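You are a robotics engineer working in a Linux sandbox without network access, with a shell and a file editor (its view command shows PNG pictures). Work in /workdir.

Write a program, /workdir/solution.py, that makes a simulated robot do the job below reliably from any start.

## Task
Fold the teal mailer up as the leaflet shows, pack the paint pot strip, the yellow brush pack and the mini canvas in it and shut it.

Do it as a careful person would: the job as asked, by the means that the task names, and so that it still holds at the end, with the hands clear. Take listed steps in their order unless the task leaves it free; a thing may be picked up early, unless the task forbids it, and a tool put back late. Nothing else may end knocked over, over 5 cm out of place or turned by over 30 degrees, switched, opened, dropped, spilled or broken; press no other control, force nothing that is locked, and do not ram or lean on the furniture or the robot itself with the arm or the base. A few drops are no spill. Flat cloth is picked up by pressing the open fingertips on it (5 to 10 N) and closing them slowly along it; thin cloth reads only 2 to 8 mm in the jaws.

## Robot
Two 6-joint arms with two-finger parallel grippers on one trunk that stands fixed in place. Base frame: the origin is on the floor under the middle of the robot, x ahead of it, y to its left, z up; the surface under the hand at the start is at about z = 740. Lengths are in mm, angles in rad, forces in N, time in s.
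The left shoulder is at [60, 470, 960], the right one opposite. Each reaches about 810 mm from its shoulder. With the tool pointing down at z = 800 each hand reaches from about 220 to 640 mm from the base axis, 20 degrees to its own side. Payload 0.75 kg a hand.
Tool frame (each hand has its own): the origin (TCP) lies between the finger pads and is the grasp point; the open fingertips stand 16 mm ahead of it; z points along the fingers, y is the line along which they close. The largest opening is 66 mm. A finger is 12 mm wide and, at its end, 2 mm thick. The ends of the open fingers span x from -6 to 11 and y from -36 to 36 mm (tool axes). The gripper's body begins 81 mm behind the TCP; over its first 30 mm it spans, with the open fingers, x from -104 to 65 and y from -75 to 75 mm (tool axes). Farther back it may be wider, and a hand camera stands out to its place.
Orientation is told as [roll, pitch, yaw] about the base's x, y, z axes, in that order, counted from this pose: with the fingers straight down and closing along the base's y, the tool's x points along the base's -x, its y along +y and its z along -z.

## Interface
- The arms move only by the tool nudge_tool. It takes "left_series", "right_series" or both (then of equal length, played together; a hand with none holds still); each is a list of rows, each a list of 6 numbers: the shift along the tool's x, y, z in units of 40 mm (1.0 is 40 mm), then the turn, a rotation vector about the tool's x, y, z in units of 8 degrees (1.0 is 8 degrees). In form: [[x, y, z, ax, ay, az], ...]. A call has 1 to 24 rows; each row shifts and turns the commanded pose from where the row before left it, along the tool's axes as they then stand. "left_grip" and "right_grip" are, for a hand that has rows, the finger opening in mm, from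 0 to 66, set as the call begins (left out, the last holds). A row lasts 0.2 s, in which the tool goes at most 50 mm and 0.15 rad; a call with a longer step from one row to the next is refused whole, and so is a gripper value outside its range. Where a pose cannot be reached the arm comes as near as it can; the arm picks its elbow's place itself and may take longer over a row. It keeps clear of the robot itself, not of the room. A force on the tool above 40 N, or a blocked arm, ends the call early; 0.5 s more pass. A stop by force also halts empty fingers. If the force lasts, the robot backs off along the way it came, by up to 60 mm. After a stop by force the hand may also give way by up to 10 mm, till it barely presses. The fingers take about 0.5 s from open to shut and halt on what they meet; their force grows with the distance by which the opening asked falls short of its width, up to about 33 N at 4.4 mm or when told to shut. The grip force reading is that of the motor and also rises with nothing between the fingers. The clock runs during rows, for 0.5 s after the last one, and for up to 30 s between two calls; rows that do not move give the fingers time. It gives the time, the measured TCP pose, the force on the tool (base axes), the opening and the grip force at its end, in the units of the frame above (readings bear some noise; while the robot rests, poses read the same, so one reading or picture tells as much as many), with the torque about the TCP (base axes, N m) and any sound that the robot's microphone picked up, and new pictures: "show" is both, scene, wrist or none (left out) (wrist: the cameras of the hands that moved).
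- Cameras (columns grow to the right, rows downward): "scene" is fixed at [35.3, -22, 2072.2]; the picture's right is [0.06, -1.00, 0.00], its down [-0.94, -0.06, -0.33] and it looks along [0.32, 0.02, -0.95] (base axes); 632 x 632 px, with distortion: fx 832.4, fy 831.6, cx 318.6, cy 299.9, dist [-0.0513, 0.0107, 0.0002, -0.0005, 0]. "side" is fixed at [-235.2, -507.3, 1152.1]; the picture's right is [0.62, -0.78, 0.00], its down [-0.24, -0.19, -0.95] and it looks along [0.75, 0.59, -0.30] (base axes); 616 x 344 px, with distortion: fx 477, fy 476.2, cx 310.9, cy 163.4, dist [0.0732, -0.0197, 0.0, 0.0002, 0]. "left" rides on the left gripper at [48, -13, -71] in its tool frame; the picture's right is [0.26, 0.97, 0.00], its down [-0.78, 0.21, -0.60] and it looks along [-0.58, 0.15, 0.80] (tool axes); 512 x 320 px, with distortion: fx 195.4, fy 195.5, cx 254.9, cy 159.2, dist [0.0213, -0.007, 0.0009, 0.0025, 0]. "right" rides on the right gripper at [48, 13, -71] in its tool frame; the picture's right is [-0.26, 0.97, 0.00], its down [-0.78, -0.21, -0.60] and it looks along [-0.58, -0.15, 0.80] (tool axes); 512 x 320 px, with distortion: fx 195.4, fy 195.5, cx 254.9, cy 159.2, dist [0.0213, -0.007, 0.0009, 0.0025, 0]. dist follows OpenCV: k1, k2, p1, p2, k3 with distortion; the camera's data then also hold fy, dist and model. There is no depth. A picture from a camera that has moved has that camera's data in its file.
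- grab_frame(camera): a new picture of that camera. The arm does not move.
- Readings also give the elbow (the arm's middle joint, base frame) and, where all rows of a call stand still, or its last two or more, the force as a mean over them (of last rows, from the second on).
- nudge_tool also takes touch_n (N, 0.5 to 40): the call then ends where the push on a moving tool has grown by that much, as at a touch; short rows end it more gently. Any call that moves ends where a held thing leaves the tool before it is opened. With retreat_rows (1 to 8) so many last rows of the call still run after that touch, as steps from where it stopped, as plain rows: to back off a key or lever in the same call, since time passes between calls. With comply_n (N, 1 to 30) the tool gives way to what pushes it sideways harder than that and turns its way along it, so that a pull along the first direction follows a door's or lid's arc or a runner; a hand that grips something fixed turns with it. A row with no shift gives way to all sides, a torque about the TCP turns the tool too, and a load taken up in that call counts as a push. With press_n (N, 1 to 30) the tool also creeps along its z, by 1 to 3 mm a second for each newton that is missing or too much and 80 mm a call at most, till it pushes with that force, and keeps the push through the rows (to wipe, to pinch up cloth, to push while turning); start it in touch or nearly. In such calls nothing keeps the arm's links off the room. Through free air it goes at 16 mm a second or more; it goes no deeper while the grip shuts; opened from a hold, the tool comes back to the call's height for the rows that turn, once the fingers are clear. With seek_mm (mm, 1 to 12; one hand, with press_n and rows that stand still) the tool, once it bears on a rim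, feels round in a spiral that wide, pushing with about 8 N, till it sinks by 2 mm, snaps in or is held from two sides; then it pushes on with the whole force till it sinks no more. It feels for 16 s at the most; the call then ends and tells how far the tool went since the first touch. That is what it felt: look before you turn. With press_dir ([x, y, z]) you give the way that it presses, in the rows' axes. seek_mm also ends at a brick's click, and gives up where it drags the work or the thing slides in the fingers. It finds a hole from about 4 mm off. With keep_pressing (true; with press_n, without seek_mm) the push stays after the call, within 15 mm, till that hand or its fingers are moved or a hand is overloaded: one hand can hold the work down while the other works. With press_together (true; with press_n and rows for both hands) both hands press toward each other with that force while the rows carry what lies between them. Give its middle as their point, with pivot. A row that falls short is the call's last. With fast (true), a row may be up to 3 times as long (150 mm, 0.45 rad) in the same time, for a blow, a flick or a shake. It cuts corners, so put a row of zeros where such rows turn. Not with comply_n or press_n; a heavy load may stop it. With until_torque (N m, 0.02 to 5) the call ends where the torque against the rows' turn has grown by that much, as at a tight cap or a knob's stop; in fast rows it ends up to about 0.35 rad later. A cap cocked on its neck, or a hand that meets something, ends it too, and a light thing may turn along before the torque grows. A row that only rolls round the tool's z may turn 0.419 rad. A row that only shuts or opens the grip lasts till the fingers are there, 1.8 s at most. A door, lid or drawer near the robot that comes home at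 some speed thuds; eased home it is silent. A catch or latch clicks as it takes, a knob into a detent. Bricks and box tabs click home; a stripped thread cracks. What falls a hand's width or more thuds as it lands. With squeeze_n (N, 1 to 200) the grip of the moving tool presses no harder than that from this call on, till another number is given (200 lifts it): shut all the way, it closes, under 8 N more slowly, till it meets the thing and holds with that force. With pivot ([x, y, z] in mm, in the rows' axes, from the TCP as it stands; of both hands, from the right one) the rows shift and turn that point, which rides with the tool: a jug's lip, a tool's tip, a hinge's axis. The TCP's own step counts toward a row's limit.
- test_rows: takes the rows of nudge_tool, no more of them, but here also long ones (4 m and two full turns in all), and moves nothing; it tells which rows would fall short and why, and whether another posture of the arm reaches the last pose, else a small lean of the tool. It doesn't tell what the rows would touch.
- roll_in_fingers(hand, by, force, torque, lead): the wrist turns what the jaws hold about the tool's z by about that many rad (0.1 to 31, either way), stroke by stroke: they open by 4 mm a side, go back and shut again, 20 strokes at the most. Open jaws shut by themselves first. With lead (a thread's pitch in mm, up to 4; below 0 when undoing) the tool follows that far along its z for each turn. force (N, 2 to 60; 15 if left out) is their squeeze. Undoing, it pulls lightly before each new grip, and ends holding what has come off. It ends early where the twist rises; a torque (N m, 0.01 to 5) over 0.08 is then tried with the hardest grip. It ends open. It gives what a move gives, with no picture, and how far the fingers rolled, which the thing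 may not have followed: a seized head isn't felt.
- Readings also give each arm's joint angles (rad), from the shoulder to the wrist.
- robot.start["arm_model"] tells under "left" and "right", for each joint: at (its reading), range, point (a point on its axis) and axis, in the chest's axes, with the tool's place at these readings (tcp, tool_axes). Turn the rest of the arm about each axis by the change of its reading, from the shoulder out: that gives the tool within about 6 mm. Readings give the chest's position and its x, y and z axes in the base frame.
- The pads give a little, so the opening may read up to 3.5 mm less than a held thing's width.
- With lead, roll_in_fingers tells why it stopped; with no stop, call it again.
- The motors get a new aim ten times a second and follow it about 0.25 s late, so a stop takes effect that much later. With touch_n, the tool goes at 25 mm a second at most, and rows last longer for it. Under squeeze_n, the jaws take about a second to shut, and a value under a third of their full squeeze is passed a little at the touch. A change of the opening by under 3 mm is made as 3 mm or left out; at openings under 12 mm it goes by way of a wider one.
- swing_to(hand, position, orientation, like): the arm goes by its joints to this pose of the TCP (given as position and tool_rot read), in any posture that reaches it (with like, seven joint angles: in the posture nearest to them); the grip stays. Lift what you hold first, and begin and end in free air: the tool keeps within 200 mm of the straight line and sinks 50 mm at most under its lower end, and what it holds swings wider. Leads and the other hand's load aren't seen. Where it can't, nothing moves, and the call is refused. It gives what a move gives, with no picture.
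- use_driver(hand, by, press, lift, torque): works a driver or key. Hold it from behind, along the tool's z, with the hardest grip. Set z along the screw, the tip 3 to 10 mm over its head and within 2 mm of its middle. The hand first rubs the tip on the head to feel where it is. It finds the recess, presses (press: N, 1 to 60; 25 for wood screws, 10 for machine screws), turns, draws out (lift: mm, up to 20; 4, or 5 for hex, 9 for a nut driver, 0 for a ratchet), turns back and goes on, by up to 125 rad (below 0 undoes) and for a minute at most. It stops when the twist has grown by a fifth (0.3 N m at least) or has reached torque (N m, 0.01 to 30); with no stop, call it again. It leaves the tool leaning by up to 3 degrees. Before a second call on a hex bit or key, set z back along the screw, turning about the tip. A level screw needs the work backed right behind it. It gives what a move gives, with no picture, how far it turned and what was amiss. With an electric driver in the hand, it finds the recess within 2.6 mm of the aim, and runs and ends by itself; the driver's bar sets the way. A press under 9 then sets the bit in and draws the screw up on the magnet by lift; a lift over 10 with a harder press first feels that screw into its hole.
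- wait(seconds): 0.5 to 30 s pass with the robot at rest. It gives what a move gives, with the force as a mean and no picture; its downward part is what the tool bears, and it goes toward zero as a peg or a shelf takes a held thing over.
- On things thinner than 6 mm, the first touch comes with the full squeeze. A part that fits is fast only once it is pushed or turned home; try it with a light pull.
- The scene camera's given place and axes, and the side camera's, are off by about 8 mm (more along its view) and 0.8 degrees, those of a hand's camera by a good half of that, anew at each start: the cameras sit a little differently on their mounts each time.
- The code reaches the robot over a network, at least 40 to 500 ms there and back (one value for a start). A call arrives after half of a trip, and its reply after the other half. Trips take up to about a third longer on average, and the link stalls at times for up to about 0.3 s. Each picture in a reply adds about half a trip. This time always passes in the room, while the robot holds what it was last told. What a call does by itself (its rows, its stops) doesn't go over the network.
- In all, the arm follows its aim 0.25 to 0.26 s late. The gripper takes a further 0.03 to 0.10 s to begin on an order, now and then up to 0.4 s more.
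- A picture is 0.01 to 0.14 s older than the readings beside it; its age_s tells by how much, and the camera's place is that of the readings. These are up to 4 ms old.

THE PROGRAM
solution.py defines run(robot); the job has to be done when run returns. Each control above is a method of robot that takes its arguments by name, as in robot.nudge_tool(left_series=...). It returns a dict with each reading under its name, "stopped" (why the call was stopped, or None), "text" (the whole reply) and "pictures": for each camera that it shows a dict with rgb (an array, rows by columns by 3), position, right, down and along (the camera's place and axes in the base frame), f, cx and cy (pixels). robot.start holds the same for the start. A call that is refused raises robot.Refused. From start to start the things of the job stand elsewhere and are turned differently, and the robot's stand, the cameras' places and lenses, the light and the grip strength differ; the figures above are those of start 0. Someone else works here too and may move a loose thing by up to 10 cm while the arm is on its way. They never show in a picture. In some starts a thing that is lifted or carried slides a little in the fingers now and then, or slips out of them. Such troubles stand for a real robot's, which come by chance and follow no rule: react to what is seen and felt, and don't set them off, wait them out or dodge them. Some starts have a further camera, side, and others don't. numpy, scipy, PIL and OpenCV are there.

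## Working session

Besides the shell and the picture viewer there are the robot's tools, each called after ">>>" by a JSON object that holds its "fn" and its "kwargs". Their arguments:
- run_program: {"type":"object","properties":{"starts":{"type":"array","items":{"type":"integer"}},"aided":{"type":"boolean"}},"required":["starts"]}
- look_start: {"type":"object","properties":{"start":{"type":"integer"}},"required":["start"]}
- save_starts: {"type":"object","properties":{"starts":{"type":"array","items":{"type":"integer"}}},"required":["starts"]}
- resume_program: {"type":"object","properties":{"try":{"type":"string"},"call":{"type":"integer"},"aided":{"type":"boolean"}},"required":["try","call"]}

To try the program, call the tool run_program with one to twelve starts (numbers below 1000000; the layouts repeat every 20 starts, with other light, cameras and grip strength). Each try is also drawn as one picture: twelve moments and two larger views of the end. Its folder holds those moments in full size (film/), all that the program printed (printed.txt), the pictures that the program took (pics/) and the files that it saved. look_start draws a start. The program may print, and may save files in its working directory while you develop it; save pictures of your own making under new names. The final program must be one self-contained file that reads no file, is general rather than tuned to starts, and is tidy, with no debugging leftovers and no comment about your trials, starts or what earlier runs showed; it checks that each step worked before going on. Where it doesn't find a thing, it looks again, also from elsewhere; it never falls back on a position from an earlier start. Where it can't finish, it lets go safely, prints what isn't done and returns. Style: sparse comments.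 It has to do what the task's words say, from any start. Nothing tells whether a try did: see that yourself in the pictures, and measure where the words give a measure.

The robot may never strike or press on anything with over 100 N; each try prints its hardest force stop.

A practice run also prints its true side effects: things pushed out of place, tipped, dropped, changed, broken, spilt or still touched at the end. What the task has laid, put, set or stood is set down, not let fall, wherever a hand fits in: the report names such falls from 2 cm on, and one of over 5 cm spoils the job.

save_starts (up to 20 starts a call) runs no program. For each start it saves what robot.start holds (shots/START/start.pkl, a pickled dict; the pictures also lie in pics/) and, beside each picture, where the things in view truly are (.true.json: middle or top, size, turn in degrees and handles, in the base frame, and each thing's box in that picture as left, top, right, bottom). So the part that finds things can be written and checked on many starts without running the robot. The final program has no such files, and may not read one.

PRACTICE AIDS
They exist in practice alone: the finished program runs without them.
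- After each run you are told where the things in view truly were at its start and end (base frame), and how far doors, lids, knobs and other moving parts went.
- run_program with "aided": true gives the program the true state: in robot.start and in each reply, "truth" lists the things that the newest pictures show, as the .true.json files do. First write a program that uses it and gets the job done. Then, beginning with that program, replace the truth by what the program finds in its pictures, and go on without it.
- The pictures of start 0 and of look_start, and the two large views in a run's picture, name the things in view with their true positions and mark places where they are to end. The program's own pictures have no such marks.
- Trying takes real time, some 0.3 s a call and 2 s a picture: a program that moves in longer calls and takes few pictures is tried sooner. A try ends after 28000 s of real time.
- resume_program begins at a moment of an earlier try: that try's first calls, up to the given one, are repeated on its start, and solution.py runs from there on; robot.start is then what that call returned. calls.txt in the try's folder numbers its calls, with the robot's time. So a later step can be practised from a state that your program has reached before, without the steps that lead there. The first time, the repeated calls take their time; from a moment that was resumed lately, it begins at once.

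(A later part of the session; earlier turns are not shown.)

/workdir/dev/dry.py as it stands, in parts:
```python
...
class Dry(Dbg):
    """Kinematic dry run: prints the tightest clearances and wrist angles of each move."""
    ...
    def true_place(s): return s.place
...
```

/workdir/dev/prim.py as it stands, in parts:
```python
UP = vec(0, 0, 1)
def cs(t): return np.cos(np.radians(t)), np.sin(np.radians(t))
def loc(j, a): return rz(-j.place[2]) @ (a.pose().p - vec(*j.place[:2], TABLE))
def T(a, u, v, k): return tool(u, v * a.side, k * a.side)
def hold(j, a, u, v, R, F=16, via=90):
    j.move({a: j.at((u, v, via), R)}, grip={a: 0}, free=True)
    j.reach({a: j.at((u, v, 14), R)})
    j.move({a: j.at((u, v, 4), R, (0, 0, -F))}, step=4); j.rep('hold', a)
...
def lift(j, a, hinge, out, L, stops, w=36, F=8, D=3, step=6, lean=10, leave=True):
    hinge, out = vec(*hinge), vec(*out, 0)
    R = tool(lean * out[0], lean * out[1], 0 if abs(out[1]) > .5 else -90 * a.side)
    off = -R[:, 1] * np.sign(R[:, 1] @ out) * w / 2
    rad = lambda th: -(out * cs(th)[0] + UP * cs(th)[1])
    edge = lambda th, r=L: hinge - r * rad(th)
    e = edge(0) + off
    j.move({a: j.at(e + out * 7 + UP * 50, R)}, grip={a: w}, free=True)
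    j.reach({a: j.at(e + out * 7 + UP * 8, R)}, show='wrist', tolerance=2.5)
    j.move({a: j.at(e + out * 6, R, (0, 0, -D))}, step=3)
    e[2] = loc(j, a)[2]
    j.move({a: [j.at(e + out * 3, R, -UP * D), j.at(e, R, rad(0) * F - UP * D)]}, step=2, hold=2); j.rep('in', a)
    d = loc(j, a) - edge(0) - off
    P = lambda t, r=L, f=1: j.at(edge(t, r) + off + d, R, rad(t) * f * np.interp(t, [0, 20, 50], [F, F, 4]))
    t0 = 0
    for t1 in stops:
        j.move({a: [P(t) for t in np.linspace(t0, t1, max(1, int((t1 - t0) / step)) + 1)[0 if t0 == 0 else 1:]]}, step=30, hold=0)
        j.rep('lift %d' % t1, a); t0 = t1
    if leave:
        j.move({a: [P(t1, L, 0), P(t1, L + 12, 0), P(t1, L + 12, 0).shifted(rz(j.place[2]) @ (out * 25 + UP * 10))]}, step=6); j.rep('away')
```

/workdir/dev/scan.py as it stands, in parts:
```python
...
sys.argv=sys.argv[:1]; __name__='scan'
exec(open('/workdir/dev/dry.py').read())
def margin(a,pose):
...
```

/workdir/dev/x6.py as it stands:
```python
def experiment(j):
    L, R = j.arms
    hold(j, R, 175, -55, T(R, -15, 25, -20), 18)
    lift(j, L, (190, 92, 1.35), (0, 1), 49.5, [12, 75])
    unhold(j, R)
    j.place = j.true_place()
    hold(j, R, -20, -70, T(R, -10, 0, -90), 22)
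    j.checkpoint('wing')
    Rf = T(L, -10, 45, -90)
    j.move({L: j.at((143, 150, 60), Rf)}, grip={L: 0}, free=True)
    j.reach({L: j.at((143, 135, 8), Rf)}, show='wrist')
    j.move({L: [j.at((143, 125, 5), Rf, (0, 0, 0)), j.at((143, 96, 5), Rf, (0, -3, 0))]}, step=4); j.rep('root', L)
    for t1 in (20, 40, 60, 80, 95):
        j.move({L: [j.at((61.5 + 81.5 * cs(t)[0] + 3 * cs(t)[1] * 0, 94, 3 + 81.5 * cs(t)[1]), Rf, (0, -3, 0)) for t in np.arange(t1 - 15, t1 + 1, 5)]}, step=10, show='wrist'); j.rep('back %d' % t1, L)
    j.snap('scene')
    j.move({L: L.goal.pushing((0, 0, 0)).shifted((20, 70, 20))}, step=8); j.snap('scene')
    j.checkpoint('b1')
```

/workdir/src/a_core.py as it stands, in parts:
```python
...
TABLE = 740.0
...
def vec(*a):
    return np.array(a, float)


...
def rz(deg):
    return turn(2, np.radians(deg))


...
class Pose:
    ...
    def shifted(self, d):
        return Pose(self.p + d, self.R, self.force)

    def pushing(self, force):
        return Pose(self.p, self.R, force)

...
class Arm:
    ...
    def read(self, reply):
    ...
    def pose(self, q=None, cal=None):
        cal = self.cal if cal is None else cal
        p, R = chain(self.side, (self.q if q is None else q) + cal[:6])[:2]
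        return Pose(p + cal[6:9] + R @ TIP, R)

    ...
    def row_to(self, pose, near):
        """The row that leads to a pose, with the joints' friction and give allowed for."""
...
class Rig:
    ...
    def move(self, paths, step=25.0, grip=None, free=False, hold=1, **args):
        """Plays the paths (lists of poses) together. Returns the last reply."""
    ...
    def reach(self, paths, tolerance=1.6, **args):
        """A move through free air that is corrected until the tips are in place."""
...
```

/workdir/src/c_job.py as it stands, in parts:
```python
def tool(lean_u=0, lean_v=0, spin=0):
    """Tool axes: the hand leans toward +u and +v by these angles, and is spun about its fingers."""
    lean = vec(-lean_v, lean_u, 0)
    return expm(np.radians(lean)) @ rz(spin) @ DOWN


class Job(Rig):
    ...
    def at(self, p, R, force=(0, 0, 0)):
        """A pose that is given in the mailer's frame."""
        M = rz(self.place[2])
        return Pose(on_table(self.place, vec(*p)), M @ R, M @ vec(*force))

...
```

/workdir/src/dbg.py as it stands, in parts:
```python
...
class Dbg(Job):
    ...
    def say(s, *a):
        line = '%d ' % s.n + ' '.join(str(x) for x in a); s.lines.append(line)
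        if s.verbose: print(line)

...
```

>>> {"fn": "resume_program", "kwargs": {"try": "014_start16", "call": 59, "aided": true}}

```text
start 16: the program ran to its end; ended at 198 s after 30 calls; force stops 0; side effects: kit box is still touched; picture: runs/015_start16/film.png
truly, at the start (base frame, mm): teal mailer middle [350.0, -20.0, 741.0], turned -93.0 degrees; paint pot strip middle [442.0, 382.0, 749.0], turned 10.0 degrees; teal mailer inside top [354.0, -20.0, 743.0], turned -93.0 degrees; yellow brush pack middle [593.0, -249.0, 748.0], turned 50.0 degrees; mini canvas middle [454.0, -358.0, 748.0], turned 92.0 degrees; teal mailer left wall top middle [360.0, 146.0, 741.0], turned to 0.0 degrees (shut 90.0, open 0.0); teal mailer left inner wall middle [362.0, 178.0, 741.0], turned to 0.0 degrees (shut 90.0, open 0.0); teal mailer left outer wall middle [358.0, 113.0, 741.0], turned to 0.0 degrees (shut 90.0, open 0.0); teal mailer left back ear middle [447.0, 102.0, 741.0], turned to 0.0 degrees (shut 90.0, open 0.0); teal mailer left front ear middle [268.0, 112.0, 741.0], turned to -0.0 degrees (shut 90.0, open 0.0); teal mailer left lid wing middle [538.0, 83.0, 741.0], turned to 0.0 degrees (shut 90.0, open 0.0); teal mailer back wall middle [441.0, -25.0, 741.0], turned to -0.0 degrees (shut 90.0, open 0.0); teal mailer right wall top middle [341.0, -185.0, 741.0], turned to 0.0 degrees (shut 90.0, open 0.0); teal mailer right inner wall middle [339.0, -218.0, 741.0], turned to 0.0 degrees (shut 90.0, open 0.0); teal mailer right outer wall middle [343.0, -153.0, 741.0], turned to 0.0 degrees (shut 90.0, open 0.0); teal mailer right back ear middle [433.0, -152.0, 741.0], turned to 0.0 degrees (shut 90.0, open 0.0)
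truly, at the end (base frame, mm): teal mailer middle [331.0, -6.0, 741.0], turned -93.0 degrees; paint pot strip middle [442.0, 382.0, 749.0], turned 10.0 degrees; teal mailer inside top [335.0, -6.0, 743.0], turned -93.0 degrees; yellow brush pack middle [593.0, -249.0, 748.0], turned 50.0 degrees; mini canvas middle [454.0, -358.0, 748.0], turned 92.0 degrees; teal mailer right outer wall middle [325.0, -139.0, 742.0], turned to 0.1 degrees (shut 90.0, open 0.0); teal mailer right front ear middle [235.0, -129.0, 742.0], turned to 0.0 degrees (shut 90.0, open 0.0); teal mailer front wall middle [241.0, -2.0, 742.0], turned to 0.2 degrees (shut 90.0, open 0.0); teal mailer right wall top middle [323.0, -172.0, 742.0], turned to -0.0 degrees (shut 90.0, open 0.0); teal mailer left wall top middle [340.0, 160.0, 742.0], turned to -0.1 degrees (shut 90.0, open 0.0); teal mailer left inner wall middle [341.0, 192.0, 742.0], turned to -0.0 degrees (shut 90.0, open 0.0); teal mailer right back ear middle [415.0, -138.0, 742.0], turned to 0.2 degrees (shut 90.0, open 0.0); teal mailer left back ear middle [428.0, 116.0, 742.0], turned to 0.1 degrees (shut 90.0, open 0.0); teal mailer right inner wall middle [321.0, -204.0, 742.0], turned to 0.0 degrees (shut 90.0, open 0.0); teal mailer left outer wall middle [338.0, 127.0, 742.0], turned to 0.2 degrees (shut 90.0, open 0.0); teal mailer back wall middle [423.0, -11.0, 742.0], turned to 0.0 degrees (shut 90.0, open 0.0)
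truly, parts that move: teal mailer left wall top turns from 90 (shut) to 0 (open) degrees: 0 at the start, -0.1 to 0 on the way, -0.1 at the end; teal mailer left inner wall turns from 90 (shut) to 0 (open) degrees: 0 at the start, 0 to 0 on the way, -0 at the end; teal mailer left outer wall turns from 90 (shut) to 0 (open) degrees: 0 at the start, 0 to 0.6 on the way, 0.2 at the end; teal mailer left back ear turns from 90 (shut) to 0 (open) degrees: 0 at the start, 0 to 0.1 on the way, 0.1 at the end; teal mailer left front ear turns from 90 (shut) to 0 (open) degrees: -0 at the start, -0 to -0 on the way, 0 at the end; teal mailer left lid wing turns from 90 (shut) to 0 (open) degrees: 0 at the start, -0.1 to 8.5 on the way, -0.1 at the end; teal mailer back wall turns from 90 (shut) to 0 (open) degrees: -0 at the start, -0.1 to 0.1 on the way, 0 at the end; teal mailer right wall top turns from 90 (shut) to 0 (open) degrees: 0 at the start, -0.1 to 0 on the way, -0 at the end
65 hold R [173.1 -56.6   6.4] e[-1.9 -1.6  2.4] F[-6 -6 27] w0 | box [ 0.1  0.2 -0. ] t0 z1 
69 in L [189.2 123.4   5.8] e[-0.8 -0.3 -0.1] F[-8 12  5] w37 | box [0.2 0.3 0. ] t0 z1 
70 lift 12 L [189.7 122.7  13.2] e[ 0.5  0.4 -2.9] F[ 3  3 -4] w37 | box [ 0.9  0.3 -0. ] t0 z1 llw=8
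71 lift 75 L [185.7  87.7  48.6] e[-3.5  0.9 -5. ] F[-8  6  1] w36 | box [ 0.6  0.5 -0. ] t0 z1 
72 away box [ 0.7  0.9 -0.1] t0 z1 
77 hold R [-21.9 -74.3   3.5] e[-1.9 -4.3 -0.5] F[-3 -5 30] w0 | box [ 0.2  0.  -0. ] t0 z0 
77 checkpoint wing
81 root L [161.6 113.8   8.7] e[18.6 17.8  3.7] F[-3 11  7] w0 | box [ 4.7 -2.1 -2.7] t0 z0 
82 back 20 L [132.8  87.5  32.1] e[-5.3 -6.5  1.2] F[ 3 -2 -4] w0 | box [ 5.1 -2.2 -2.9] t0 z0 
83 back 40 L [121.4  89.6  56.8] e[-2.5 -4.4  1.4] F[ 5 -3 -3] w0 | box [ 5.1 -2.2 -2.9] t0 z0 
84 back 60 L [101.2  90.5  74.8] e[-1.  -3.5  1.2] F[ 3 -2 -3] w0 | box [ 5.1 -2.2 -2.9] t0 z0 
85 back 80 L [73.7 90.5 85.7] e[-2.  -3.5  2.4] F[ 4 -2 -3] w0 | box [ 5.  -2.2 -2.9] t0 z0 
86 back 95 L [52.7 91.  86.9] e[-1.7 -3.   2.7] F[ 4 -3 -2] w0 | box [ 5.  -2.2 -2.9] t0 z0 
87 snap box [ 5.  -2.2 -2.9] t0 z0 
89 snap box [ 5.1 -2.1 -2.9] t0 z0 
89 checkpoint b1
```

```bash
cd /workdir; cat > dev/x7.py <<'EOF'
def trylift(j, a, name, hinge, out, L, lean, F, D, w, stops, pics=False):
    hinge, out = vec(*hinge), vec(*out, 0)
    R = tool(lean * out[0], lean * out[1], 0 if abs(out[1]) > .5 else -90 * a.side)
    off = -R[:, 1] * np.sign(R[:, 1] @ out) * w / 2
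    rad = lambda th: -(out * cs(th)[0] + UP * cs(th)[1])
    edge = lambda th, r=L: hinge - r * rad(th)
    e = edge(0) + off
    j.reach({a: [j.at(e + out * 7 + UP * 25, R), j.at(e + out * 7 + UP * 8, R)]}, grip={a: w}, tolerance=2.5)
    j.move({a: j.at(e + out * 6, R, (0, 0, -D))}, step=3); p0 = loc(j, a) - e
    e[2] = loc(j, a)[2]
    j.move({a: [j.at(e + out * 3, R, -UP * D), j.at(e, R, rad(0) * F - UP * D)]}, step=2, hold=2); p1 = loc(j, a) - e
    d = loc(j, a) - edge(0) - off
    P = lambda t, f=0: j.at(edge(t) + off + d, R, rad(t) * F - UP * f)
    o = 'lean %d F %d w %d z0 %.1f in %.1f dz %.1f |' % (lean, F, w, p0[2], p1 @ out, p1[2])
    for to in stops:
        j.move({a: P(to)}, step=3, hold=1, **(dict(show='wrist') if pics else {}))
        p2 = loc(j, a) - d - off - hinge
        o += ' %d:%.1f/%.1f(r%.1f u%.1f)' % (to, np.degrees(np.arctan2(p2[2], p2 @ out)), j.T[name]['now'], np.hypot(p2[2], p2 @ out) - L, p2[0])
        if to > 8 and j.T[name]['now'] < 1: break
    j.say(o)
    j.move({a: [P(to).pushing((0, 0, 0)), j.at(edge(to, L + 14) + off, R)]}, step=6, hold=0)
    j.place = j.true_place()
def experiment(j):
    L, R = j.arms
    hold(j, R, 175, -55, T(R, -15, 25, -20), 18)
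    j.move({L: j.at((190, 140, 50), T(L, 0, 15, 0))}, free=True, show='wrist')
    for k, (lean, F, w) in enumerate(((10, 8, 36), (10, 8, 24), (5, 8, 60), (10, 14, 36), (20, 8, 24), (10, 5, 36))):
        trylift(j, L, 'left lid wing', (190, 92, 1.35), (0, 1), 49.5, lean, F, 3, w, [4, 8, 12, 12, 12, 15, 18], k == 0)
EOF
dev/mk x7 runs/014_start16/state_A.txt
```

```text
(no output)
```

>>> {"fn": "resume_program", "kwargs": {"try": "014_start16", "call": 59, "aided": true}}

```text
start 16: the program ran to its end; ended at 255 s after 81 calls; force stops 0; side effects: kit box lid is still touched; picture: runs/016_start16/film.png
truly, at the start (base frame, mm): teal mailer middle [350.0, -20.0, 741.0], turned -93.0 degrees; paint pot strip middle [442.0, 382.0, 749.0], turned 10.0 degrees; teal mailer inside top [354.0, -20.0, 743.0], turned -93.0 degrees; yellow brush pack middle [593.0, -249.0, 748.0], turned 50.0 degrees; mini canvas middle [454.0, -358.0, 748.0], turned 92.0 degrees; teal mailer left wall top middle [360.0, 146.0, 741.0], turned to 0.0 degrees (shut 90.0, open 0.0); teal mailer left inner wall middle [362.0, 178.0, 741.0], turned to 0.0 degrees (shut 90.0, open 0.0); teal mailer left outer wall middle [358.0, 113.0, 741.0], turned to 0.0 degrees (shut 90.0, open 0.0); teal mailer left back ear middle [447.0, 102.0, 741.0], turned to 0.0 degrees (shut 90.0, open 0.0); teal mailer left front ear middle [268.0, 112.0, 741.0], turned to -0.0 degrees (shut 90.0, open 0.0); teal mailer left lid wing middle [538.0, 83.0, 741.0], turned to 0.0 degrees (shut 90.0, open 0.0); teal mailer back wall middle [441.0, -25.0, 741.0], turned to -0.0 degrees (shut 90.0, open 0.0); teal mailer right wall top middle [341.0, -185.0, 741.0], turned to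 0.0 degrees (shut 90.0, open 0.0); teal mailer right inner wall middle [339.0, -218.0, 741.0], turned to 0.0 degrees (shut 90.0, open 0.0); teal mailer right outer wall middle [343.0, -153.0, 741.0], turned to 0.0 degrees (shut 90.0, open 0.0); teal mailer right back ear middle [433.0, -152.0, 741.0], turned to 0.0 degrees (shut 90.0, open 0.0)
truly, at the end (base frame, mm): teal mailer middle [328.0, -2.0, 742.0], turned -91.0 degrees; paint pot strip middle [442.0, 382.0, 749.0], turned 10.0 degrees; teal mailer inside top [332.0, -2.0, 743.0], turned -91.0 degrees; yellow brush pack middle [593.0, -249.0, 748.0], turned 50.0 degrees; mini canvas middle [454.0, -358.0, 748.0], turned 92.0 degrees; teal mailer left lid wing middle [512.0, 109.0, 742.0], turned to 0.1 degrees (shut 90.0, open 0.0); teal mailer right lid wing middle [508.0, -119.0, 742.0], turned to 0.5 degrees (shut 90.0, open 0.0); teal mailer lid middle [509.0, -5.0, 741.0], turned to 0.1 degrees (shut 90.0, open 0.0); teal mailer back wall middle [419.0, -4.0, 741.0], turned to -0.1 degrees (shut 90.0, open 0.0); teal mailer right back ear middle [416.0, -131.0, 742.0], turned to 0.2 degrees (shut 90.0, open 0.0); teal mailer left back ear middle [420.0, 123.0, 742.0], turned to 0.1 degrees (shut 90.0, open 0.0); teal mailer tuck flap middle [594.0, -7.0, 742.0], turned to 0.3 degrees (shut 90.0, open 0.0); teal mailer right outer wall middle [326.0, -135.0, 742.0], turned to 0.0 degrees (shut 90.0, open 0.0); teal mailer left outer wall middle [330.0, 131.0, 742.0], turned to 0.0 degrees (shut 90.0, open 0.0); teal mailer left wall top middle [331.0, 163.0, 742.0], turned to -0.1 degrees (shut 90.0, open 0.0); teal mailer right wall top middle [326.0, -168.0, 742.0], turned to -0.0 degrees (shut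 90.0, open 0.0)
truly, parts that move: teal mailer left wall top turns from 90 (shut) to 0 (open) degrees: 0 at the start, -0.1 to 0 on the way, -0.1 at the end; teal mailer left inner wall turns from 90 (shut) to 0 (open) degrees: 0 at the start, 0 to 0 on the way, -0 at the end; teal mailer left outer wall turns from 90 (shut) to 0 (open) degrees: 0 at the start, 0 to 0.1 on the way, 0 at the end; teal mailer left back ear turns from 90 (shut) to 0 (open) degrees: 0 at the start, 0 to 0.1 on the way, 0.1 at the end; teal mailer left front ear turns from 90 (shut) to 0 (open) degrees: -0 at the start, -0 to -0 on the way, -0 at the end; teal mailer left lid wing turns from 90 (shut) to 0 (open) degrees: 0 at the start, 0 to 15 on the way, 0.1 at the end; teal mailer back wall turns from 90 (shut) to 0 (open) degrees: -0 at the start, -0.1 to -0 on the way, -0.1 at the end; teal mailer right wall top turns from 90 (shut) to 0 (open) degrees: 0 at the start, 0 to 0 on the way, -0 at the end
65 hold R [172.9 -56.6   6.6] e[-2.1 -1.6  2.6] F[-7 -7 27] w0 | box [0.3 0.2 0. ] t0 z1 
78 lean 10 F 8 w 36 z0 1.2 in -0.6 dz -0.0 | 4:1.2/1.2(r0.3 u0.1) 8:3.7/3.7(r0.3 u0.0) 12:8.7/8.2(r-0.2 u1.1) 12:9.1/8.6(r-0.1 u1.2) 12:9.5/9.0(r0.0 u1.1) 15:10.0/9.5(r0.2 u1.2) 18:12.2/12.0(r0.5 u1.2)
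89 lean 10 F 8 w 24 z0 1.5 in -0.8 dz 0.2 | 4:2.0/2.1(r-0.1 u0.1) 8:5.4/5.4(r-0.3 u0.4) 12:6.9/7.0(r-0.3 u0.5) 12:8.6/8.6(r-0.2 u0.5) 12:9.0/8.9(r-0.2 u0.6) 15:10.0/9.9(r-0.1 u0.6) 18:12.4/12.4(r0.1 u0.6)
101 lean 5 F 8 w 60 z0 1.0 in -1.0 dz 0.3 | 4:4.8/4.7(r-0.4 u0.3) 8:4.8/4.6(r-0.4 u0.6) 12:7.7/7.6(r0.1 u0.6) 12:8.3/8.2(r0.1 u0.6) 12:8.6/8.8(r0.0 u0.8) 15:9.2/9.3(r-0.0 u0.8) 18:10.9/11.0(r0.4 u0.6)
115 lean 10 F 14 w 36 z0 1.2 in -1.9 dz 0.5 | 4:2.2/2.1(r-0.1 u0.1) 8:5.6/5.4(r-0.5 u0.8) 12:8.0/7.8(r-0.0 u1.0) 12:8.4/8.4(r0.0 u1.0) 12:8.9/9.0(r-0.0 u0.9) 15:9.5/9.6(r-0.0 u0.6) 18:14.2/14.2(r0.3 u0.9)
127 lean 20 F 8 w 24 z0 1.8 in -1.1 dz 0.4 | 4:1.6/1.6(r0.1 u-0.2) 8:5.7/5.8(r-0.1 u1.0) 12:8.9/8.8(r-0.0 u0.7) 12:9.6/9.8(r-0.0 u0.9) 12:10.2/10.4(r-0.1 u1.0) 15:11.8/11.8(r-0.1 u0.9) 18:15.3/15.0(r0.0 u1.2)
139 lean 10 F 5 w 36 z0 1.6 in -0.4 dz -0.2 | 4:2.6/2.5(r-0.2 u-0.1) 8:5.7/5.6(r-0.1 u-0.2) 12:8.8/8.5(r-0.0 u-0.5) 12:9.3/9.1(r0.0 u-0.2) 12:9.9/9.6(r0.0 u-0.2) 15:10.4/10.2(r-0.1 u-0.3) 18:13.2/12.8(r0.2 u-0.3)
```

```bash
cd /workdir; cat > tmp/t1.py <<'EOF'
import sys; sys.argv=sys.argv[:1]; __name__='x'
exec(open('/workdir/dev/dry.py').read())
np.set_printoptions(precision=2)
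Lg={r['n']:r for r in pickle.load(open('runs/015_start16/log.pkl','rb'))}
j=Dry(Lg[70]['place']); a=j.left
for n in (68,69,70,71):
    l=Lg[n]['left']; a.cal=l['cal']
    f=lambda q: rz(-j.place[2])@(a.pose(q).p-vec(*j.place[:2],TABLE))
    print(n,np.degrees(l['q']),'cmd-q',np.degrees(l['cmd']-l['q']),'aim-q',np.degrees(l['aim']-l['q']),l['way'],f(l['q']),f(l['cmd']))
l=Lg[70]['left']; a.q=l['q'];a.command=l['cmd'];a.aim=l['aim'];a.way=l['way']
out=vec(0,1,0);hinge=vec(190,92,1.35);R=tool(0,10,0);w=36;F=8
off=-R[:,1]*np.sign(R[:,1]@out)*w/2
rad=lambda th:-(out*cs(th)[0]+UP*cs(th)[1]); edge=lambda th,r=49.5:hinge-r*rad(th)
d=vec(189.2,123.4,5.8)-edge(0)-off
for t in np.linspace(12,75,11):
    ps=j.at(edge(t)+off+d,R,rad(t)*np.interp(t,[0,20,50],[F,F,4]))
    q,row=a.row_to(ps,a.q); print('%.0f'%t,a.way,f(a.aim),f(a.command),np.degrees(q))
EOF
python3 tmp/t1.py
```

```text
68 [35.49 54.81 60.72  6.27 58.75 28.05] cmd-q [ 0.17 -0.19 -0.75  0.22 -0.47 -0.06] aim-q [-0.16  0.56  0.15  0.03 -0.23  0.32] [ 1.  1. -1.  1. -1. -1.] [188.51 129.02   5.89] [192.8  123.25  11.89]
69 [35.95 55.78 58.77  6.03 59.78 29.42] cmd-q [ 1.94 -0.75 -0.76  1.04 -1.09  0.13] aim-q [ 1.61 -0.    0.14  0.84 -0.86 -0.33] [ 1.  1. -1.  1. -1.  1.] [189.25 123.43   5.8 ] [184.29  99.06  18.34]
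70 [35.99 54.97 58.87  5.95 60.18 29.42] cmd-q [ 2.02 -2.63 -1.07  0.74 -0.28  0.51] aim-q [ 1.69 -0.34 -0.17  0.81 -0.19  0.06] [ 1. -1. -1. -1.  1.  1.] [189.75 122.72  13.18] [188.22  95.51  46.11]
71 [39.08 57.19 47.25  4.98 69.77 34.26] cmd-q [ 0.38 -0.49 -1.22  0.09 -0.11  0.29] aim-q [ 0.05  0.29 -0.29  0.16 -0.02 -0.17] [ 1.  1. -1. -1.  1.  1.] [185.73  87.68  48.62] [189.03  79.6   60.45]
12 [ 1. -1. -1. -1.  1.  1.] [180.   105.66  17.99] [188.56  96.12  45.47] [36.01 54.63 58.97  6.08 60.42 29.45]
18 [ 1. -1. -1. -1.  1.  1.] [179.51 105.2   21.65] [187.97  95.78  49.16] [36.13 54.3  58.54  6.   61.15 29.72]
25 [ 1. -1. -1. -1.  1.  1.] [179.83 105.32  25.21] [188.3   96.17  52.76] [36.3  54.09 57.92  5.91 61.94 30.04]
31 [-1. -1. -1. -1.  1.  1.] [180.88 105.56  28.85] [192.39 100.31  56.49] [36.51 53.99 57.12  5.82 62.79 30.42]
37 [ 1.  1. -1. -1.  1.  1.] [181.93 104.95  32.53] [186.11  98.78  43.35] [36.76 54.02 56.15  5.72 63.69 30.84]
44 [ 1.  1. -1. -1.  1.  1.] [183.07 103.64  36.21] [187.16  97.52  47.1 ] [37.06 54.18 55.    5.62 64.63 31.31]
50 [ 1.  1. -1. -1.  1.  1.] [184.26 101.62  39.83] [188.25  95.55  50.8 ] [37.38 54.47 53.68  5.51 65.6  31.82]
56 [ 1.  1. -1. -1.  1.  1.] [184.49  98.23  42.42] [188.37  92.2   53.48] [37.73 54.89 52.19  5.41 66.6  32.36]
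62 [ 1.  1. -1. -1.  1.  1.] [184.77  94.53  44.54] [188.54  88.52  55.69] [38.11 55.45 50.53  5.3  67.64 32.92]
69 [ 1.  1. -1. -1.  1.  1.] [185.12  90.57  46.18] [188.78  84.6   57.43] [38.5  56.15 48.71  5.2  68.69 33.5 ]
75 [ 1.  1. -1. -1.  1.  1.] [185.54  86.42  47.32] [189.09  80.48  58.68] [38.91 56.99 46.72  5.09 69.77 34.1 ]
```

```bash
cd /workdir; cat > dev/x7.py <<'EOF'
def trylift(j, a, name, hinge, out, L, lean, F, D, w, step, to=21):
    hinge, out = vec(*hinge), vec(*out, 0)
    R = tool(lean * out[0], lean * out[1], 0 if abs(out[1]) > .5 else -90 * a.side)
    off = -R[:, 1] * np.sign(R[:, 1] @ out) * w / 2
    rad = lambda th: -(out * cs(th)[0] + UP * cs(th)[1])
    edge = lambda th, r=L: hinge - r * rad(th)
    e = edge(0) + off
    j.reach({a: [j.at(e + out * 7 + UP * 25, R), j.at(e + out * 7 + UP * 8, R)]}, grip={a: w}, tolerance=3)
    j.move({a: j.at(e + out * 6, R, (0, 0, -D))}, step=3); p0 = loc(j, a) - e
    e[2] = loc(j, a)[2]
    j.move({a: [j.at(e + out * 3, R, -UP * D), j.at(e, R, rad(0) * F - UP * D)]}, step=2, hold=2); p1 = loc(j, a) - e
    d = loc(j, a) - edge(0) - off
    P = lambda t, f=0: j.at(edge(t) + off + d, R, rad(t) * F - UP * f)
    o = 'lean %d F %d w %d step %d z0 %.1f in %.1f dz %.1f |' % (lean, F, w, step, p0[2], p1 @ out, p1[2])
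    j.move({a: [P(t) for t in np.arange(0, to + 1, step)]}, step=30, hold=1)
    p2 = loc(j, a) - d - off - hinge
    o += ' %d:%.1f/%.1f(r%.1f u%.1f)' % (to, np.degrees(np.arctan2(p2[2], p2 @ out)), j.T[name]['now'], np.hypot(p2[2], p2 @ out) - L, p2[0])
    j.say(o)
    j.move({a: [P(to).pushing((0, 0, 0)), j.at(edge(to, L + 14) + off, R)]}, step=6, hold=0)
    j.place = j.true_place()
def experiment(j):
    L, R = j.arms
    hold(j, R, 175, -55, T(R, -15, 25, -20), 18)
    j.move({L: j.at((190, 140, 50), T(L, 0, 15, 0))}, free=True, show='wrist')
    for rep in range(2):
      for step in (3, 7, 10.5):
        for lean, F, w in ((10, 8, 36), (17, 8, 24), (10, 12, 36)):
            trylift(j, L, 'left lid wing', (190, 92, 1.35), (0, 1), 49.5, lean, F, 3, w, step)
EOF
dev/mk x7 runs/014_start16/state_A.txt
```

```text
(no output)
```

>>> {"fn": "resume_program", "kwargs": {"try": "014_start16", "call": 59, "aided": true}}

```text
start 16: the program ran to its end; ended at 323 s after 106 calls; force stops 0; side effects: kit box lid is still touched; picture: runs/017_start16/film.png
truly, at the start (base frame, mm): teal mailer middle [350.0, -20.0, 741.0], turned -93.0 degrees; paint pot strip middle [442.0, 382.0, 749.0], turned 10.0 degrees; teal mailer inside top [354.0, -20.0, 743.0], turned -93.0 degrees; yellow brush pack middle [593.0, -249.0, 748.0], turned 50.0 degrees; mini canvas middle [454.0, -358.0, 748.0], turned 92.0 degrees; teal mailer left wall top middle [360.0, 146.0, 741.0], turned to 0.0 degrees (shut 90.0, open 0.0); teal mailer left inner wall middle [362.0, 178.0, 741.0], turned to 0.0 degrees (shut 90.0, open 0.0); teal mailer left outer wall middle [358.0, 113.0, 741.0], turned to 0.0 degrees (shut 90.0, open 0.0); teal mailer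 left back ear middle [447.0, 102.0, 741.0], turned to 0.0 degrees (shut 90.0, open 0.0); teal mailer left front ear middle [268.0, 112.0, 741.0], turned to -0.0 degrees (shut 90.0, open 0.0); teal mailer left lid wing middle [538.0, 83.0, 741.0], turned to 0.0 degrees (shut 90.0, open 0.0); teal mailer back wall middle [441.0, -25.0, 741.0], turned to -0.0 degrees (shut 90.0, open 0.0); teal mailer right wall top middle [341.0, -185.0, 741.0], turned to 0.0 degrees (shut 90.0, open 0.0); teal mailer right inner wall middle [339.0, -218.0, 741.0], turned to 0.0 degrees (shut 90.0, open 0.0); teal mailer right outer wall middle [343.0, -153.0, 741.0], turned to 0.0 degrees (shut 90.0, open 0.0); teal mailer right back ear middle [433.0, -152.0, 741.0], turned to 0.0 degrees (shut 90.0, open 0.0)
truly, at the end (base frame, mm): teal mailer middle [329.0, -2.0, 742.0], turned -91.0 degrees; paint pot strip middle [442.0, 382.0, 749.0], turned 10.0 degrees; teal mailer inside top [333.0, -2.0, 743.0], turned -91.0 degrees; yellow brush pack middle [593.0, -249.0, 748.0], turned 50.0 degrees; mini canvas middle [454.0, -358.0, 748.0], turned 92.0 degrees; teal mailer left lid wing middle [512.0, 109.0, 746.0], turned to 12.6 degrees (shut 90.0, open 0.0); teal mailer right lid wing middle [509.0, -118.0, 742.0], turned to 0.6 degrees (shut 90.0, open 0.0); teal mailer lid middle [509.0, -4.0, 741.0], turned to 0.1 degrees (shut 90.0, open 0.0); teal mailer back wall middle [420.0, -3.0, 741.0], turned to -0.1 degrees (shut 90.0, open 0.0); teal mailer right back ear middle [417.0, -130.0, 742.0], turned to 0.3 degrees (shut 90.0, open 0.0); teal mailer left back ear middle [420.0, 124.0, 742.0], turned to 0.1 degrees (shut 90.0, open 0.0); teal mailer tuck flap middle [595.0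, -6.0, 742.0], turned to 0.1 degrees (shut 90.0, open 0.0); teal mailer right outer wall middle [327.0, -135.0, 742.0], turned to 0.0 degrees (shut 90.0, open 0.0); teal mailer left outer wall middle [331.0, 131.0, 742.0], turned to 0.0 degrees (shut 90.0, open 0.0); teal mailer left wall top middle [331.0, 164.0, 742.0], turned to -0.1 degrees (shut 90.0, open 0.0); teal mailer right wall top middle [326.0, -167.0, 742.0], turned to -0.0 degrees (shut 90.0, open 0.0)
truly, parts that move: teal mailer left wall top turns from 90 (shut) to 0 (open) degrees: 0 at the start, -0.1 to 0 on the way, -0.1 at the end; teal mailer left inner wall turns from 90 (shut) to 0 (open) degrees: 0 at the start, 0 to 0 on the way, -0 at the end; teal mailer left outer wall turns from 90 (shut) to 0 (open) degrees: 0 at the start, 0 to 0.1 on the way, 0 at the end; teal mailer left back ear turns from 90 (shut) to 0 (open) degrees: 0 at the start, 0 to 0.1 on the way, 0.1 at the end; teal mailer left front ear turns from 90 (shut) to 0 (open) degrees: -0 at the start, -0 to -0 on the way, -0 at the end; teal mailer left lid wing turns from 90 (shut) to 0 (open) degrees: 0 at the start, 0 to 29.8 on the way, 12.6 at the end; teal mailer back wall turns from 90 (shut) to 0 (open) degrees: -0 at the start, -0.1 to -0 on the way, -0.1 at the end; teal mailer right wall top turns from 90 (shut) to 0 (open) degrees: 0 at the start, 0 to 0 on the way, -0 at the end
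63 hold R [173.1 -56.8   6.6] e[-1.9 -1.8  2.6] F[-6 -8 27] w0 | box [ 0.1  0.2 -0. ] t0 z1 
69 lean 10 F 8 w 36 step 3 z0 1.2 in -0.7 dz 0.2 | 21:13.4/13.7(r0.4 u0.6)
74 lean 17 F 8 w 24 step 3 z0 1.6 in -1.0 dz 0.0 | 21:12.8/12.3(r0.4 u0.1)
79 lean 10 F 12 w 36 step 3 z0 1.3 in -1.7 dz 0.4 | 21:15.5/15.6(r0.4 u0.8)
84 lean 10 F 8 w 36 step 7 z0 1.2 in -1.1 dz 0.2 | 21:14.2/14.7(r0.3 u0.2)
90 lean 17 F 8 w 24 step 7 z0 1.4 in -2.4 dz 0.6 | 21:13.9/15.2(r0.1 u-0.0)
97 lean 10 F 12 w 36 step 7 z0 1.4 in -2.7 dz 0.0 | 21:12.9/14.5(r-0.3 u0.4)
102 lean 10 F 8 w 36 step 10 z0 1.4 in -2.4 dz 0.1 | 21:17.8/19.5(r-0.0 u0.0)
108 lean 17 F 8 w 24 step 10 z0 1.6 in -2.9 dz 0.2 | 21:13.2/17.0(r-0.2 u-0.3)
114 lean 10 F 12 w 36 step 10 z0 1.2 in -3.3 dz 0.5 | 21:13.3/17.8(r-0.5 u0.7)
119 lean 10 F 8 w 36 step 3 z0 1.4 in 0.0 dz 0.0 | 21:14.0/18.4(r-0.3 u0.0)
124 lean 17 F 8 w 24 step 3 z0 1.7 in -0.1 dz 0.2 | 21:15.4/20.5(r-0.6 u-0.2)
130 lean 10 F 12 w 36 step 3 z0 1.3 in -0.7 dz 0.3 | 21:16.3/22.1(r-0.9 u0.6)
135 lean 10 F 8 w 36 step 7 z0 1.3 in -1.5 dz 0.4 | 21:14.5/21.5(r-1.1 u-0.0)
143 lean 17 F 8 w 24 step 7 z0 1.6 in -1.9 dz 0.3 | 21:15.9/23.5(r-1.2 u0.1)
149 lean 10 F 12 w 36 step 7 z0 1.7 in -2.1 dz 0.3 | 21:18.4/27.0(r-1.5 u-0.0)
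154 lean 10 F 8 w 36 step 10 z0 1.4 in -1.6 dz 0.3 | 21:18.3/26.5(r-1.7 u-0.2)
159 lean 17 F 8 w 24 step 10 z0 1.7 in -2.1 dz 0.2 | 21:18.3/25.5(r-1.2 u-0.4)
164 lean 10 F 12 w 36 step 10 z0 1.6 in -2.4 dz 0.1 | 21:20.0/29.8(r-2.4 u0.1)
```

```bash
cd /workdir; sed -i 's/lift(j, L, (190, 92, 1.35), (0, 1), 49.5, \[12, 75\])/lift(j, L, (190, 92, 1.35), (0, 1), 49.5, [85], step=4, F=9)/' dev/x6.py; dev/mk x6 runs/014_start16/state_A.txt
```

```text
(no output)
```

>>> {"fn": "resume_program", "kwargs": {"try": "014_start16", "call": 59, "aided": true}}

```text
start 16: the program ran to its end; ended at 199 s after 29 calls; force stops 0; side effects: kit box is still touched; picture: runs/018_start16/film.png
truly, at the start (base frame, mm): teal mailer middle [350.0, -20.0, 741.0], turned -93.0 degrees; paint pot strip middle [442.0, 382.0, 749.0], turned 10.0 degrees; teal mailer inside top [354.0, -20.0, 743.0], turned -93.0 degrees; yellow brush pack middle [593.0, -249.0, 748.0], turned 50.0 degrees; mini canvas middle [454.0, -358.0, 748.0], turned 92.0 degrees; teal mailer left wall top middle [360.0, 146.0, 741.0], turned to 0.0 degrees (shut 90.0, open 0.0); teal mailer left inner wall middle [362.0, 178.0, 741.0], turned to 0.0 degrees (shut 90.0, open 0.0); teal mailer left outer wall middle [358.0, 113.0, 741.0], turned to 0.0 degrees (shut 90.0, open 0.0); teal mailer left back ear middle [447.0, 102.0, 741.0], turned to 0.0 degrees (shut 90.0, open 0.0); teal mailer left front ear middle [268.0, 112.0, 741.0], turned to -0.0 degrees (shut 90.0, open 0.0); teal mailer left lid wing middle [538.0, 83.0, 741.0], turned to 0.0 degrees (shut 90.0, open 0.0); teal mailer back wall middle [441.0, -25.0, 741.0], turned to -0.0 degrees (shut 90.0, open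 0.0); teal mailer right wall top middle [341.0, -185.0, 741.0], turned to 0.0 degrees (shut 90.0, open 0.0); teal mailer right inner wall middle [339.0, -218.0, 741.0], turned to 0.0 degrees (shut 90.0, open 0.0); teal mailer right outer wall middle [343.0, -153.0, 741.0], turned to 0.0 degrees (shut 90.0, open 0.0); teal mailer right back ear middle [433.0, -152.0, 741.0], turned to 0.0 degrees (shut 90.0, open 0.0)
truly, at the end (base frame, mm): teal mailer middle [332.0, -6.0, 741.0], turned -93.0 degrees; paint pot strip middle [442.0, 382.0, 749.0], turned 10.0 degrees; teal mailer inside top [336.0, -6.0, 743.0], turned -93.0 degrees; yellow brush pack middle [593.0, -249.0, 748.0], turned 50.0 degrees; mini canvas middle [454.0, -358.0, 748.0], turned 92.0 degrees; teal mailer right outer wall middle [326.0, -139.0, 742.0], turned to 0.1 degrees (shut 90.0, open 0.0); teal mailer right front ear middle [236.0, -129.0, 742.0], turned to 0.0 degrees (shut 90.0, open 0.0); teal mailer front wall middle [241.0, -1.0, 742.0], turned to 0.2 degrees (shut 90.0, open 0.0); teal mailer right wall top middle [324.0, -172.0, 742.0], turned to -0.0 degrees (shut 90.0, open 0.0); teal mailer left wall top middle [340.0, 160.0, 742.0], turned to -0.1 degrees (shut 90.0, open 0.0); teal mailer left inner wall middle [341.0, 192.0, 742.0], turned to -0.0 degrees (shut 90.0, open 0.0); teal mailer left back ear middle [428.0, 117.0, 742.0], turned to 0.1 degrees (shut 90.0, open 0.0); teal mailer right back ear middle [415.0, -137.0, 742.0], turned to 0.2 degrees (shut 90.0, open 0.0); teal mailer right inner wall middle [322.0, -204.0, 742.0], turned to 0.0 degrees (shut 90.0, open 0.0); teal mailer left outer wall middle [338.0, 127.0, 742.0], turned to 0.2 degrees (shut 90.0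, open 0.0); teal mailer back wall middle [423.0, -10.0, 742.0], turned to 0.0 degrees (shut 90.0, open 0.0)
truly, parts that move: teal mailer left wall top turns from 90 (shut) to 0 (open) degrees: 0 at the start, -0.1 to 0 on the way, -0.1 at the end; teal mailer left inner wall turns from 90 (shut) to 0 (open) degrees: 0 at the start, 0 to 0 on the way, -0 at the end; teal mailer left outer wall turns from 90 (shut) to 0 (open) degrees: 0 at the start, 0 to 0.2 on the way, 0.2 at the end; teal mailer left back ear turns from 90 (shut) to 0 (open) degrees: 0 at the start, 0 to 0.1 on the way, 0.1 at the end; teal mailer left front ear turns from 90 (shut) to 0 (open) degrees: -0 at the start, -0 to -0 on the way, -0 at the end; teal mailer left lid wing turns from 90 (shut) to 0 (open) degrees: 0 at the start, -0.1 to 0.4 on the way, -0.1 at the end; teal mailer back wall turns from 90 (shut) to 0 (open) degrees: -0 at the start, -0.1 to -0 on the way, 0 at the end; teal mailer right wall top turns from 90 (shut) to 0 (open) degrees: 0 at the start, 0 to 0 on the way, -0 at the end
63 hold R [173.1 -56.8   6.6] e[-1.9 -1.8  2.6] F[-6 -8 27] w0 | box [ 0.1  0.2 -0. ] t0 z1 
67 in L [189.6 123.1   5.7] e[-0.4 -0.7 -0.3] F[-5 10  6] w37 | box [0.4 0.3 0.1] t0 z1 
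68 lift 85 L [187.5  81.1  48. ] e[-2.1  3.2 -7. ] F[-7  7  0] w36 | box [0.5 0.3 0.1] t0 z1 
69 away box [0.5 0.3 0.1] t0 z1 
74 hold R [-22.4 -74.    3.6] e[-2.4 -4.  -0.4] F[-3 -7 28] w0 | box [ 0.1  0.2 -0.1] t0 z0 
74 checkpoint wing
80 root L [160.8 112.6   8.7] e[17.8 16.6  3.7] F[-3 11  6] w0 | box [ 5.1 -2.1 -2.9] t0 z0 
81 back 20 L [132.5  87.5  32.1] e[-5.5 -6.5  1.2] F[ 3 -3 -4] w0 | box [ 5.1 -2.1 -3. ] t0 z0 
82 back 40 L [119.9  90.1  56.3] e[-4.  -3.9  1. ] F[ 4 -3 -3] w0 | box [ 5.2 -2.  -3. ] t0 z0 
83 back 60 L [98.7 88.9 75.6] e[-3.5 -5.1  2. ] F[ 3 -2 -4] w0 | box [ 5.2 -2.  -3. ] t0 z0 
84 back 80 L [72.9 91.1 84.7] e[-2.7 -2.9  1.5] F[ 3 -3 -3] w0 | box [ 5.1 -2.  -3. ] t0 z0 
85 back 95 L [51.6 90.8 86. ] e[-2.8 -3.2  1.8] F[ 4 -2 -3] w0 | box [ 5.1 -2.  -3. ] t0 z0 
86 snap box [ 5.1 -2.  -3. ] t0 z0 
88 snap box [ 5.1 -2.  -3. ] t0 z0 
88 checkpoint b1
```

```bash
cd /workdir; python3 - <<'EOF'
s=open('dev/prim.py').read()
s=s.replace("P = lambda t, r=L, f=1: j.at(edge(t, r) + off + d, R, rad(t) * f * np.interp(t, [0, 20, 50], [F, F, 4]))","P = lambda t, r=L, f=1: j.at(edge(t, r - np.interp(t, [35, 65], [0, 12])) + off + d, R, rad(t) * f * np.interp(t, [0, 45, 75], [F, F, 0]))")
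s=s.replace("[P(t1, L, 0), P(t1, L + 12, 0), P(t1, L + 12, 0).shifted(rz(j.place[2]) @ (out * 25 + UP * 10))]","[P(t1, L, 0), P(t1 - 25, L + 24, 0), P(t1 - 25, L + 24, 0).shifted(rz(j.place[2]) @ (out * 15 + UP * 15))]")
open('dev/prim.py','w').write(s)
EOF
sed -i 's/49.5, \[85\], step=4, F=9)/49.5, [20, 30, 40, 50, 60, 75, 90], step=4, F=9)/' dev/x6.py; dev/mk x6 runs/014_start16/state_A.txt
```

```text
(no output)
```

>>> {"fn": "resume_program", "kwargs": {"try": "014_start16", "call": 59, "aided": true}}

```text
start 16: the program ran to its end; ended at 202 s after 34 calls; force stops 0; side effects: kit box is still touched; picture: runs/019_start16/film.png
truly, at the start (base frame, mm): teal mailer middle [350.0, -20.0, 741.0], turned -93.0 degrees; paint pot strip middle [442.0, 382.0, 749.0], turned 10.0 degrees; teal mailer inside top [354.0, -20.0, 743.0], turned -93.0 degrees; yellow brush pack middle [593.0, -249.0, 748.0], turned 50.0 degrees; mini canvas middle [454.0, -358.0, 748.0], turned 92.0 degrees; teal mailer left wall top middle [360.0, 146.0, 741.0], turned to 0.0 degrees (shut 90.0, open 0.0); teal mailer left inner wall middle [362.0, 178.0, 741.0], turned to 0.0 degrees (shut 90.0, open 0.0); teal mailer left outer wall middle [358.0, 113.0, 741.0], turned to 0.0 degrees (shut 90.0, open 0.0); teal mailer left back ear middle [447.0, 102.0, 741.0], turned to 0.0 degrees (shut 90.0, open 0.0); teal mailer left front ear middle [268.0, 112.0, 741.0], turned to -0.0 degrees (shut 90.0, open 0.0); teal mailer left lid wing middle [538.0, 83.0, 741.0], turned to 0.0 degrees (shut 90.0, open 0.0); teal mailer back wall middle [441.0, -25.0, 741.0], turned to -0.0 degrees (shut 90.0, open 0.0); teal mailer right wall top middle [341.0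, -185.0, 741.0], turned to 0.0 degrees (shut 90.0, open 0.0); teal mailer right inner wall middle [339.0, -218.0, 741.0], turned to 0.0 degrees (shut 90.0, open 0.0); teal mailer right outer wall middle [343.0, -153.0, 741.0], turned to 0.0 degrees (shut 90.0, open 0.0); teal mailer right back ear middle [433.0, -152.0, 741.0], turned to 0.0 degrees (shut 90.0, open 0.0)
truly, at the end (base frame, mm): teal mailer middle [333.0, 2.0, 741.0], turned -93.0 degrees; paint pot strip middle [442.0, 382.0, 749.0], turned 10.0 degrees; teal mailer inside top [337.0, 2.0, 743.0], turned -93.0 degrees; yellow brush pack middle [593.0, -249.0, 748.0], turned 50.0 degrees; mini canvas middle [454.0, -358.0, 748.0], turned 92.0 degrees; teal mailer right outer wall middle [325.0, -131.0, 742.0], turned to 0.1 degrees (shut 90.0, open 0.0); teal mailer right front ear middle [236.0, -120.0, 742.0], turned to 0.0 degrees (shut 90.0, open 0.0); teal mailer front wall middle [242.0, 7.0, 742.0], turned to 0.2 degrees (shut 90.0, open 0.0); teal mailer right wall top middle [323.0, -164.0, 742.0], turned to -0.0 degrees (shut 90.0, open 0.0); teal mailer left back ear middle [430.0, 124.0, 742.0], turned to 0.1 degrees (shut 90.0, open 0.0); teal mailer right back ear middle [415.0, -131.0, 742.0], turned to 0.2 degrees (shut 90.0, open 0.0); teal mailer right inner wall middle [321.0, -196.0, 742.0], turned to 0.0 degrees (shut 90.0, open 0.0); teal mailer left wall top middle [343.0, 167.0, 742.0], turned to -0.1 degrees (shut 90.0, open 0.0); teal mailer left inner wall middle [345.0, 200.0, 742.0], turned to -0.0 degrees (shut 90.0, open 0.0); teal mailer back wall middle [424.0, -4.0, 742.0], turned to 0.5 degrees (shut 90.0, open 0.0); teal mailer left outer wall middle [341.0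, 135.0, 742.0], turned to 0.1 degrees (shut 90.0, open 0.0)
truly, parts that move: teal mailer left wall top turns from 90 (shut) to 0 (open) degrees: 0 at the start, -0.1 to 0 on the way, -0.1 at the end; teal mailer left inner wall turns from 90 (shut) to 0 (open) degrees: 0 at the start, 0 to 0 on the way, -0 at the end; teal mailer left outer wall turns from 90 (shut) to 0 (open) degrees: 0 at the start, 0 to 0.1 on the way, 0.1 at the end; teal mailer left back ear turns from 90 (shut) to 0 (open) degrees: 0 at the start, 0 to 0.1 on the way, 0.1 at the end; teal mailer left front ear turns from 90 (shut) to 0 (open) degrees: -0 at the start, -0 to -0 on the way, -0 at the end; teal mailer left lid wing turns from 90 (shut) to 0 (open) degrees: 0 at the start, 0 to 79 on the way, 38.9 at the end; teal mailer back wall turns from 90 (shut) to 0 (open) degrees: -0 at the start, -0.1 to 12.3 on the way, 0.5 at the end; teal mailer right wall top turns from 90 (shut) to 0 (open) degrees: 0 at the start, 0 to 0 on the way, -0 at the end
64 hold R [173.7 -56.7   6.5] e[-1.3 -1.7  2.5] F[-8 -8 27] w0 | box [ 0.1  0.2 -0. ] t0 z1 
68 in L [190.3 123.    6.1] e[ 0.3 -0.8  0.3] F[-8 12  5] w38 | box [ 0.2  0.3 -0. ] t0 z1 
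69 lift 20 L [190.5 122.   18.3] e[ 0.3  2.  -4.8] F[ 0  7 -5] w37 | box [ 0.9  0.3 -0. ] t0 z1 llw=15
70 lift 30 L [190.7 120.4  22.8] e[ 0.4  4.  -8. ] F[-3  8 -1] w37 | box [ 0.9  0.3 -0. ] t0 z1 llw=20
71 lift 40 L [190.4 117.5  29. ] e[ 0.1  7.6 -7.6] F[-7 11  2] w37 | box [ 0.9  0.3 -0. ] t0 z1 llw=28
72 lift 50 L [193.2 116.3  30.3] e[ 2.9 14.8 -9.2] F[-10  15   3] w38 | box [ 1.9  2.3 -1. ] t0 z1 llw=30
73 lift 60 L [198.1 113.2  32.8] e[ 7.9 20.  -7.5] F[-10  14   4] w38 | box [ 3.9  4.3 -2. ] t0 z1 llw=34
74 lift 75 L [201.9 101.8  45. ] e[11.7 18.7  2.7] F[-9 13  7] w38 | box [ 5.9  6.3 -3. ] t0 z1 llw=52
75 lift 90 L [201.4  81.3  55.5] e[11.1  7.8 11.9] F[-8  9  9] w36 | box [ 5.9  7.3 -3. ] t0 z1 llw=79
76 away box [ 5.9  7.3 -3. ] t0 z1 llw=39
81 hold R [-21.8 -74.3   3.6] e[-1.8 -4.3 -0.4] F[-2 -5 29] w0 | box [0. 0. 0.] t0 z0 llw=39
81 checkpoint wing
85 root L [147.6 101.4   7.3] e[4.6 5.4 2.3] F[-5  8  6] w0 | box [0. 0. 0.] t0 z0 llw=64
86 back 20 L [141.9 101.   25.7] e[ 3.8  7.  -5.2] F[ 6  0 -7] w0 | box [0. 0. 0.] t0 z0 bw=12 llw=65 lid=2
87 back 40 L [121.   89.4  56.8] e[-3.  -4.6  1.4] F[ 5 -3 -3] w0 | box [1.  0.1 0. ] t0 z0 llw=39
88 back 60 L [100.6  89.4  74.7] e[-1.7 -4.6  1.1] F[ 5 -2 -3] w0 | box [1.  0.1 0. ] t0 z0 llw=39
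89 back 80 L [73.2 90.1 85.3] e[-2.5 -3.9  2.1] F[ 4 -2 -3] w0 | box [1.  0.1 0. ] t0 z0 llw=39
90 back 95 L [52.7 90.3 86.2] e[-1.7 -3.7  2. ] F[ 4 -3 -2] w0 | box [ 1.  -0.2 -0.4] t0 z0 
91 snap box [ 1.  -0.2 -0.4] t0 z0 
93 snap box [ 1.  -0.2 -0.4] t0 z0 
93 checkpoint b1
```

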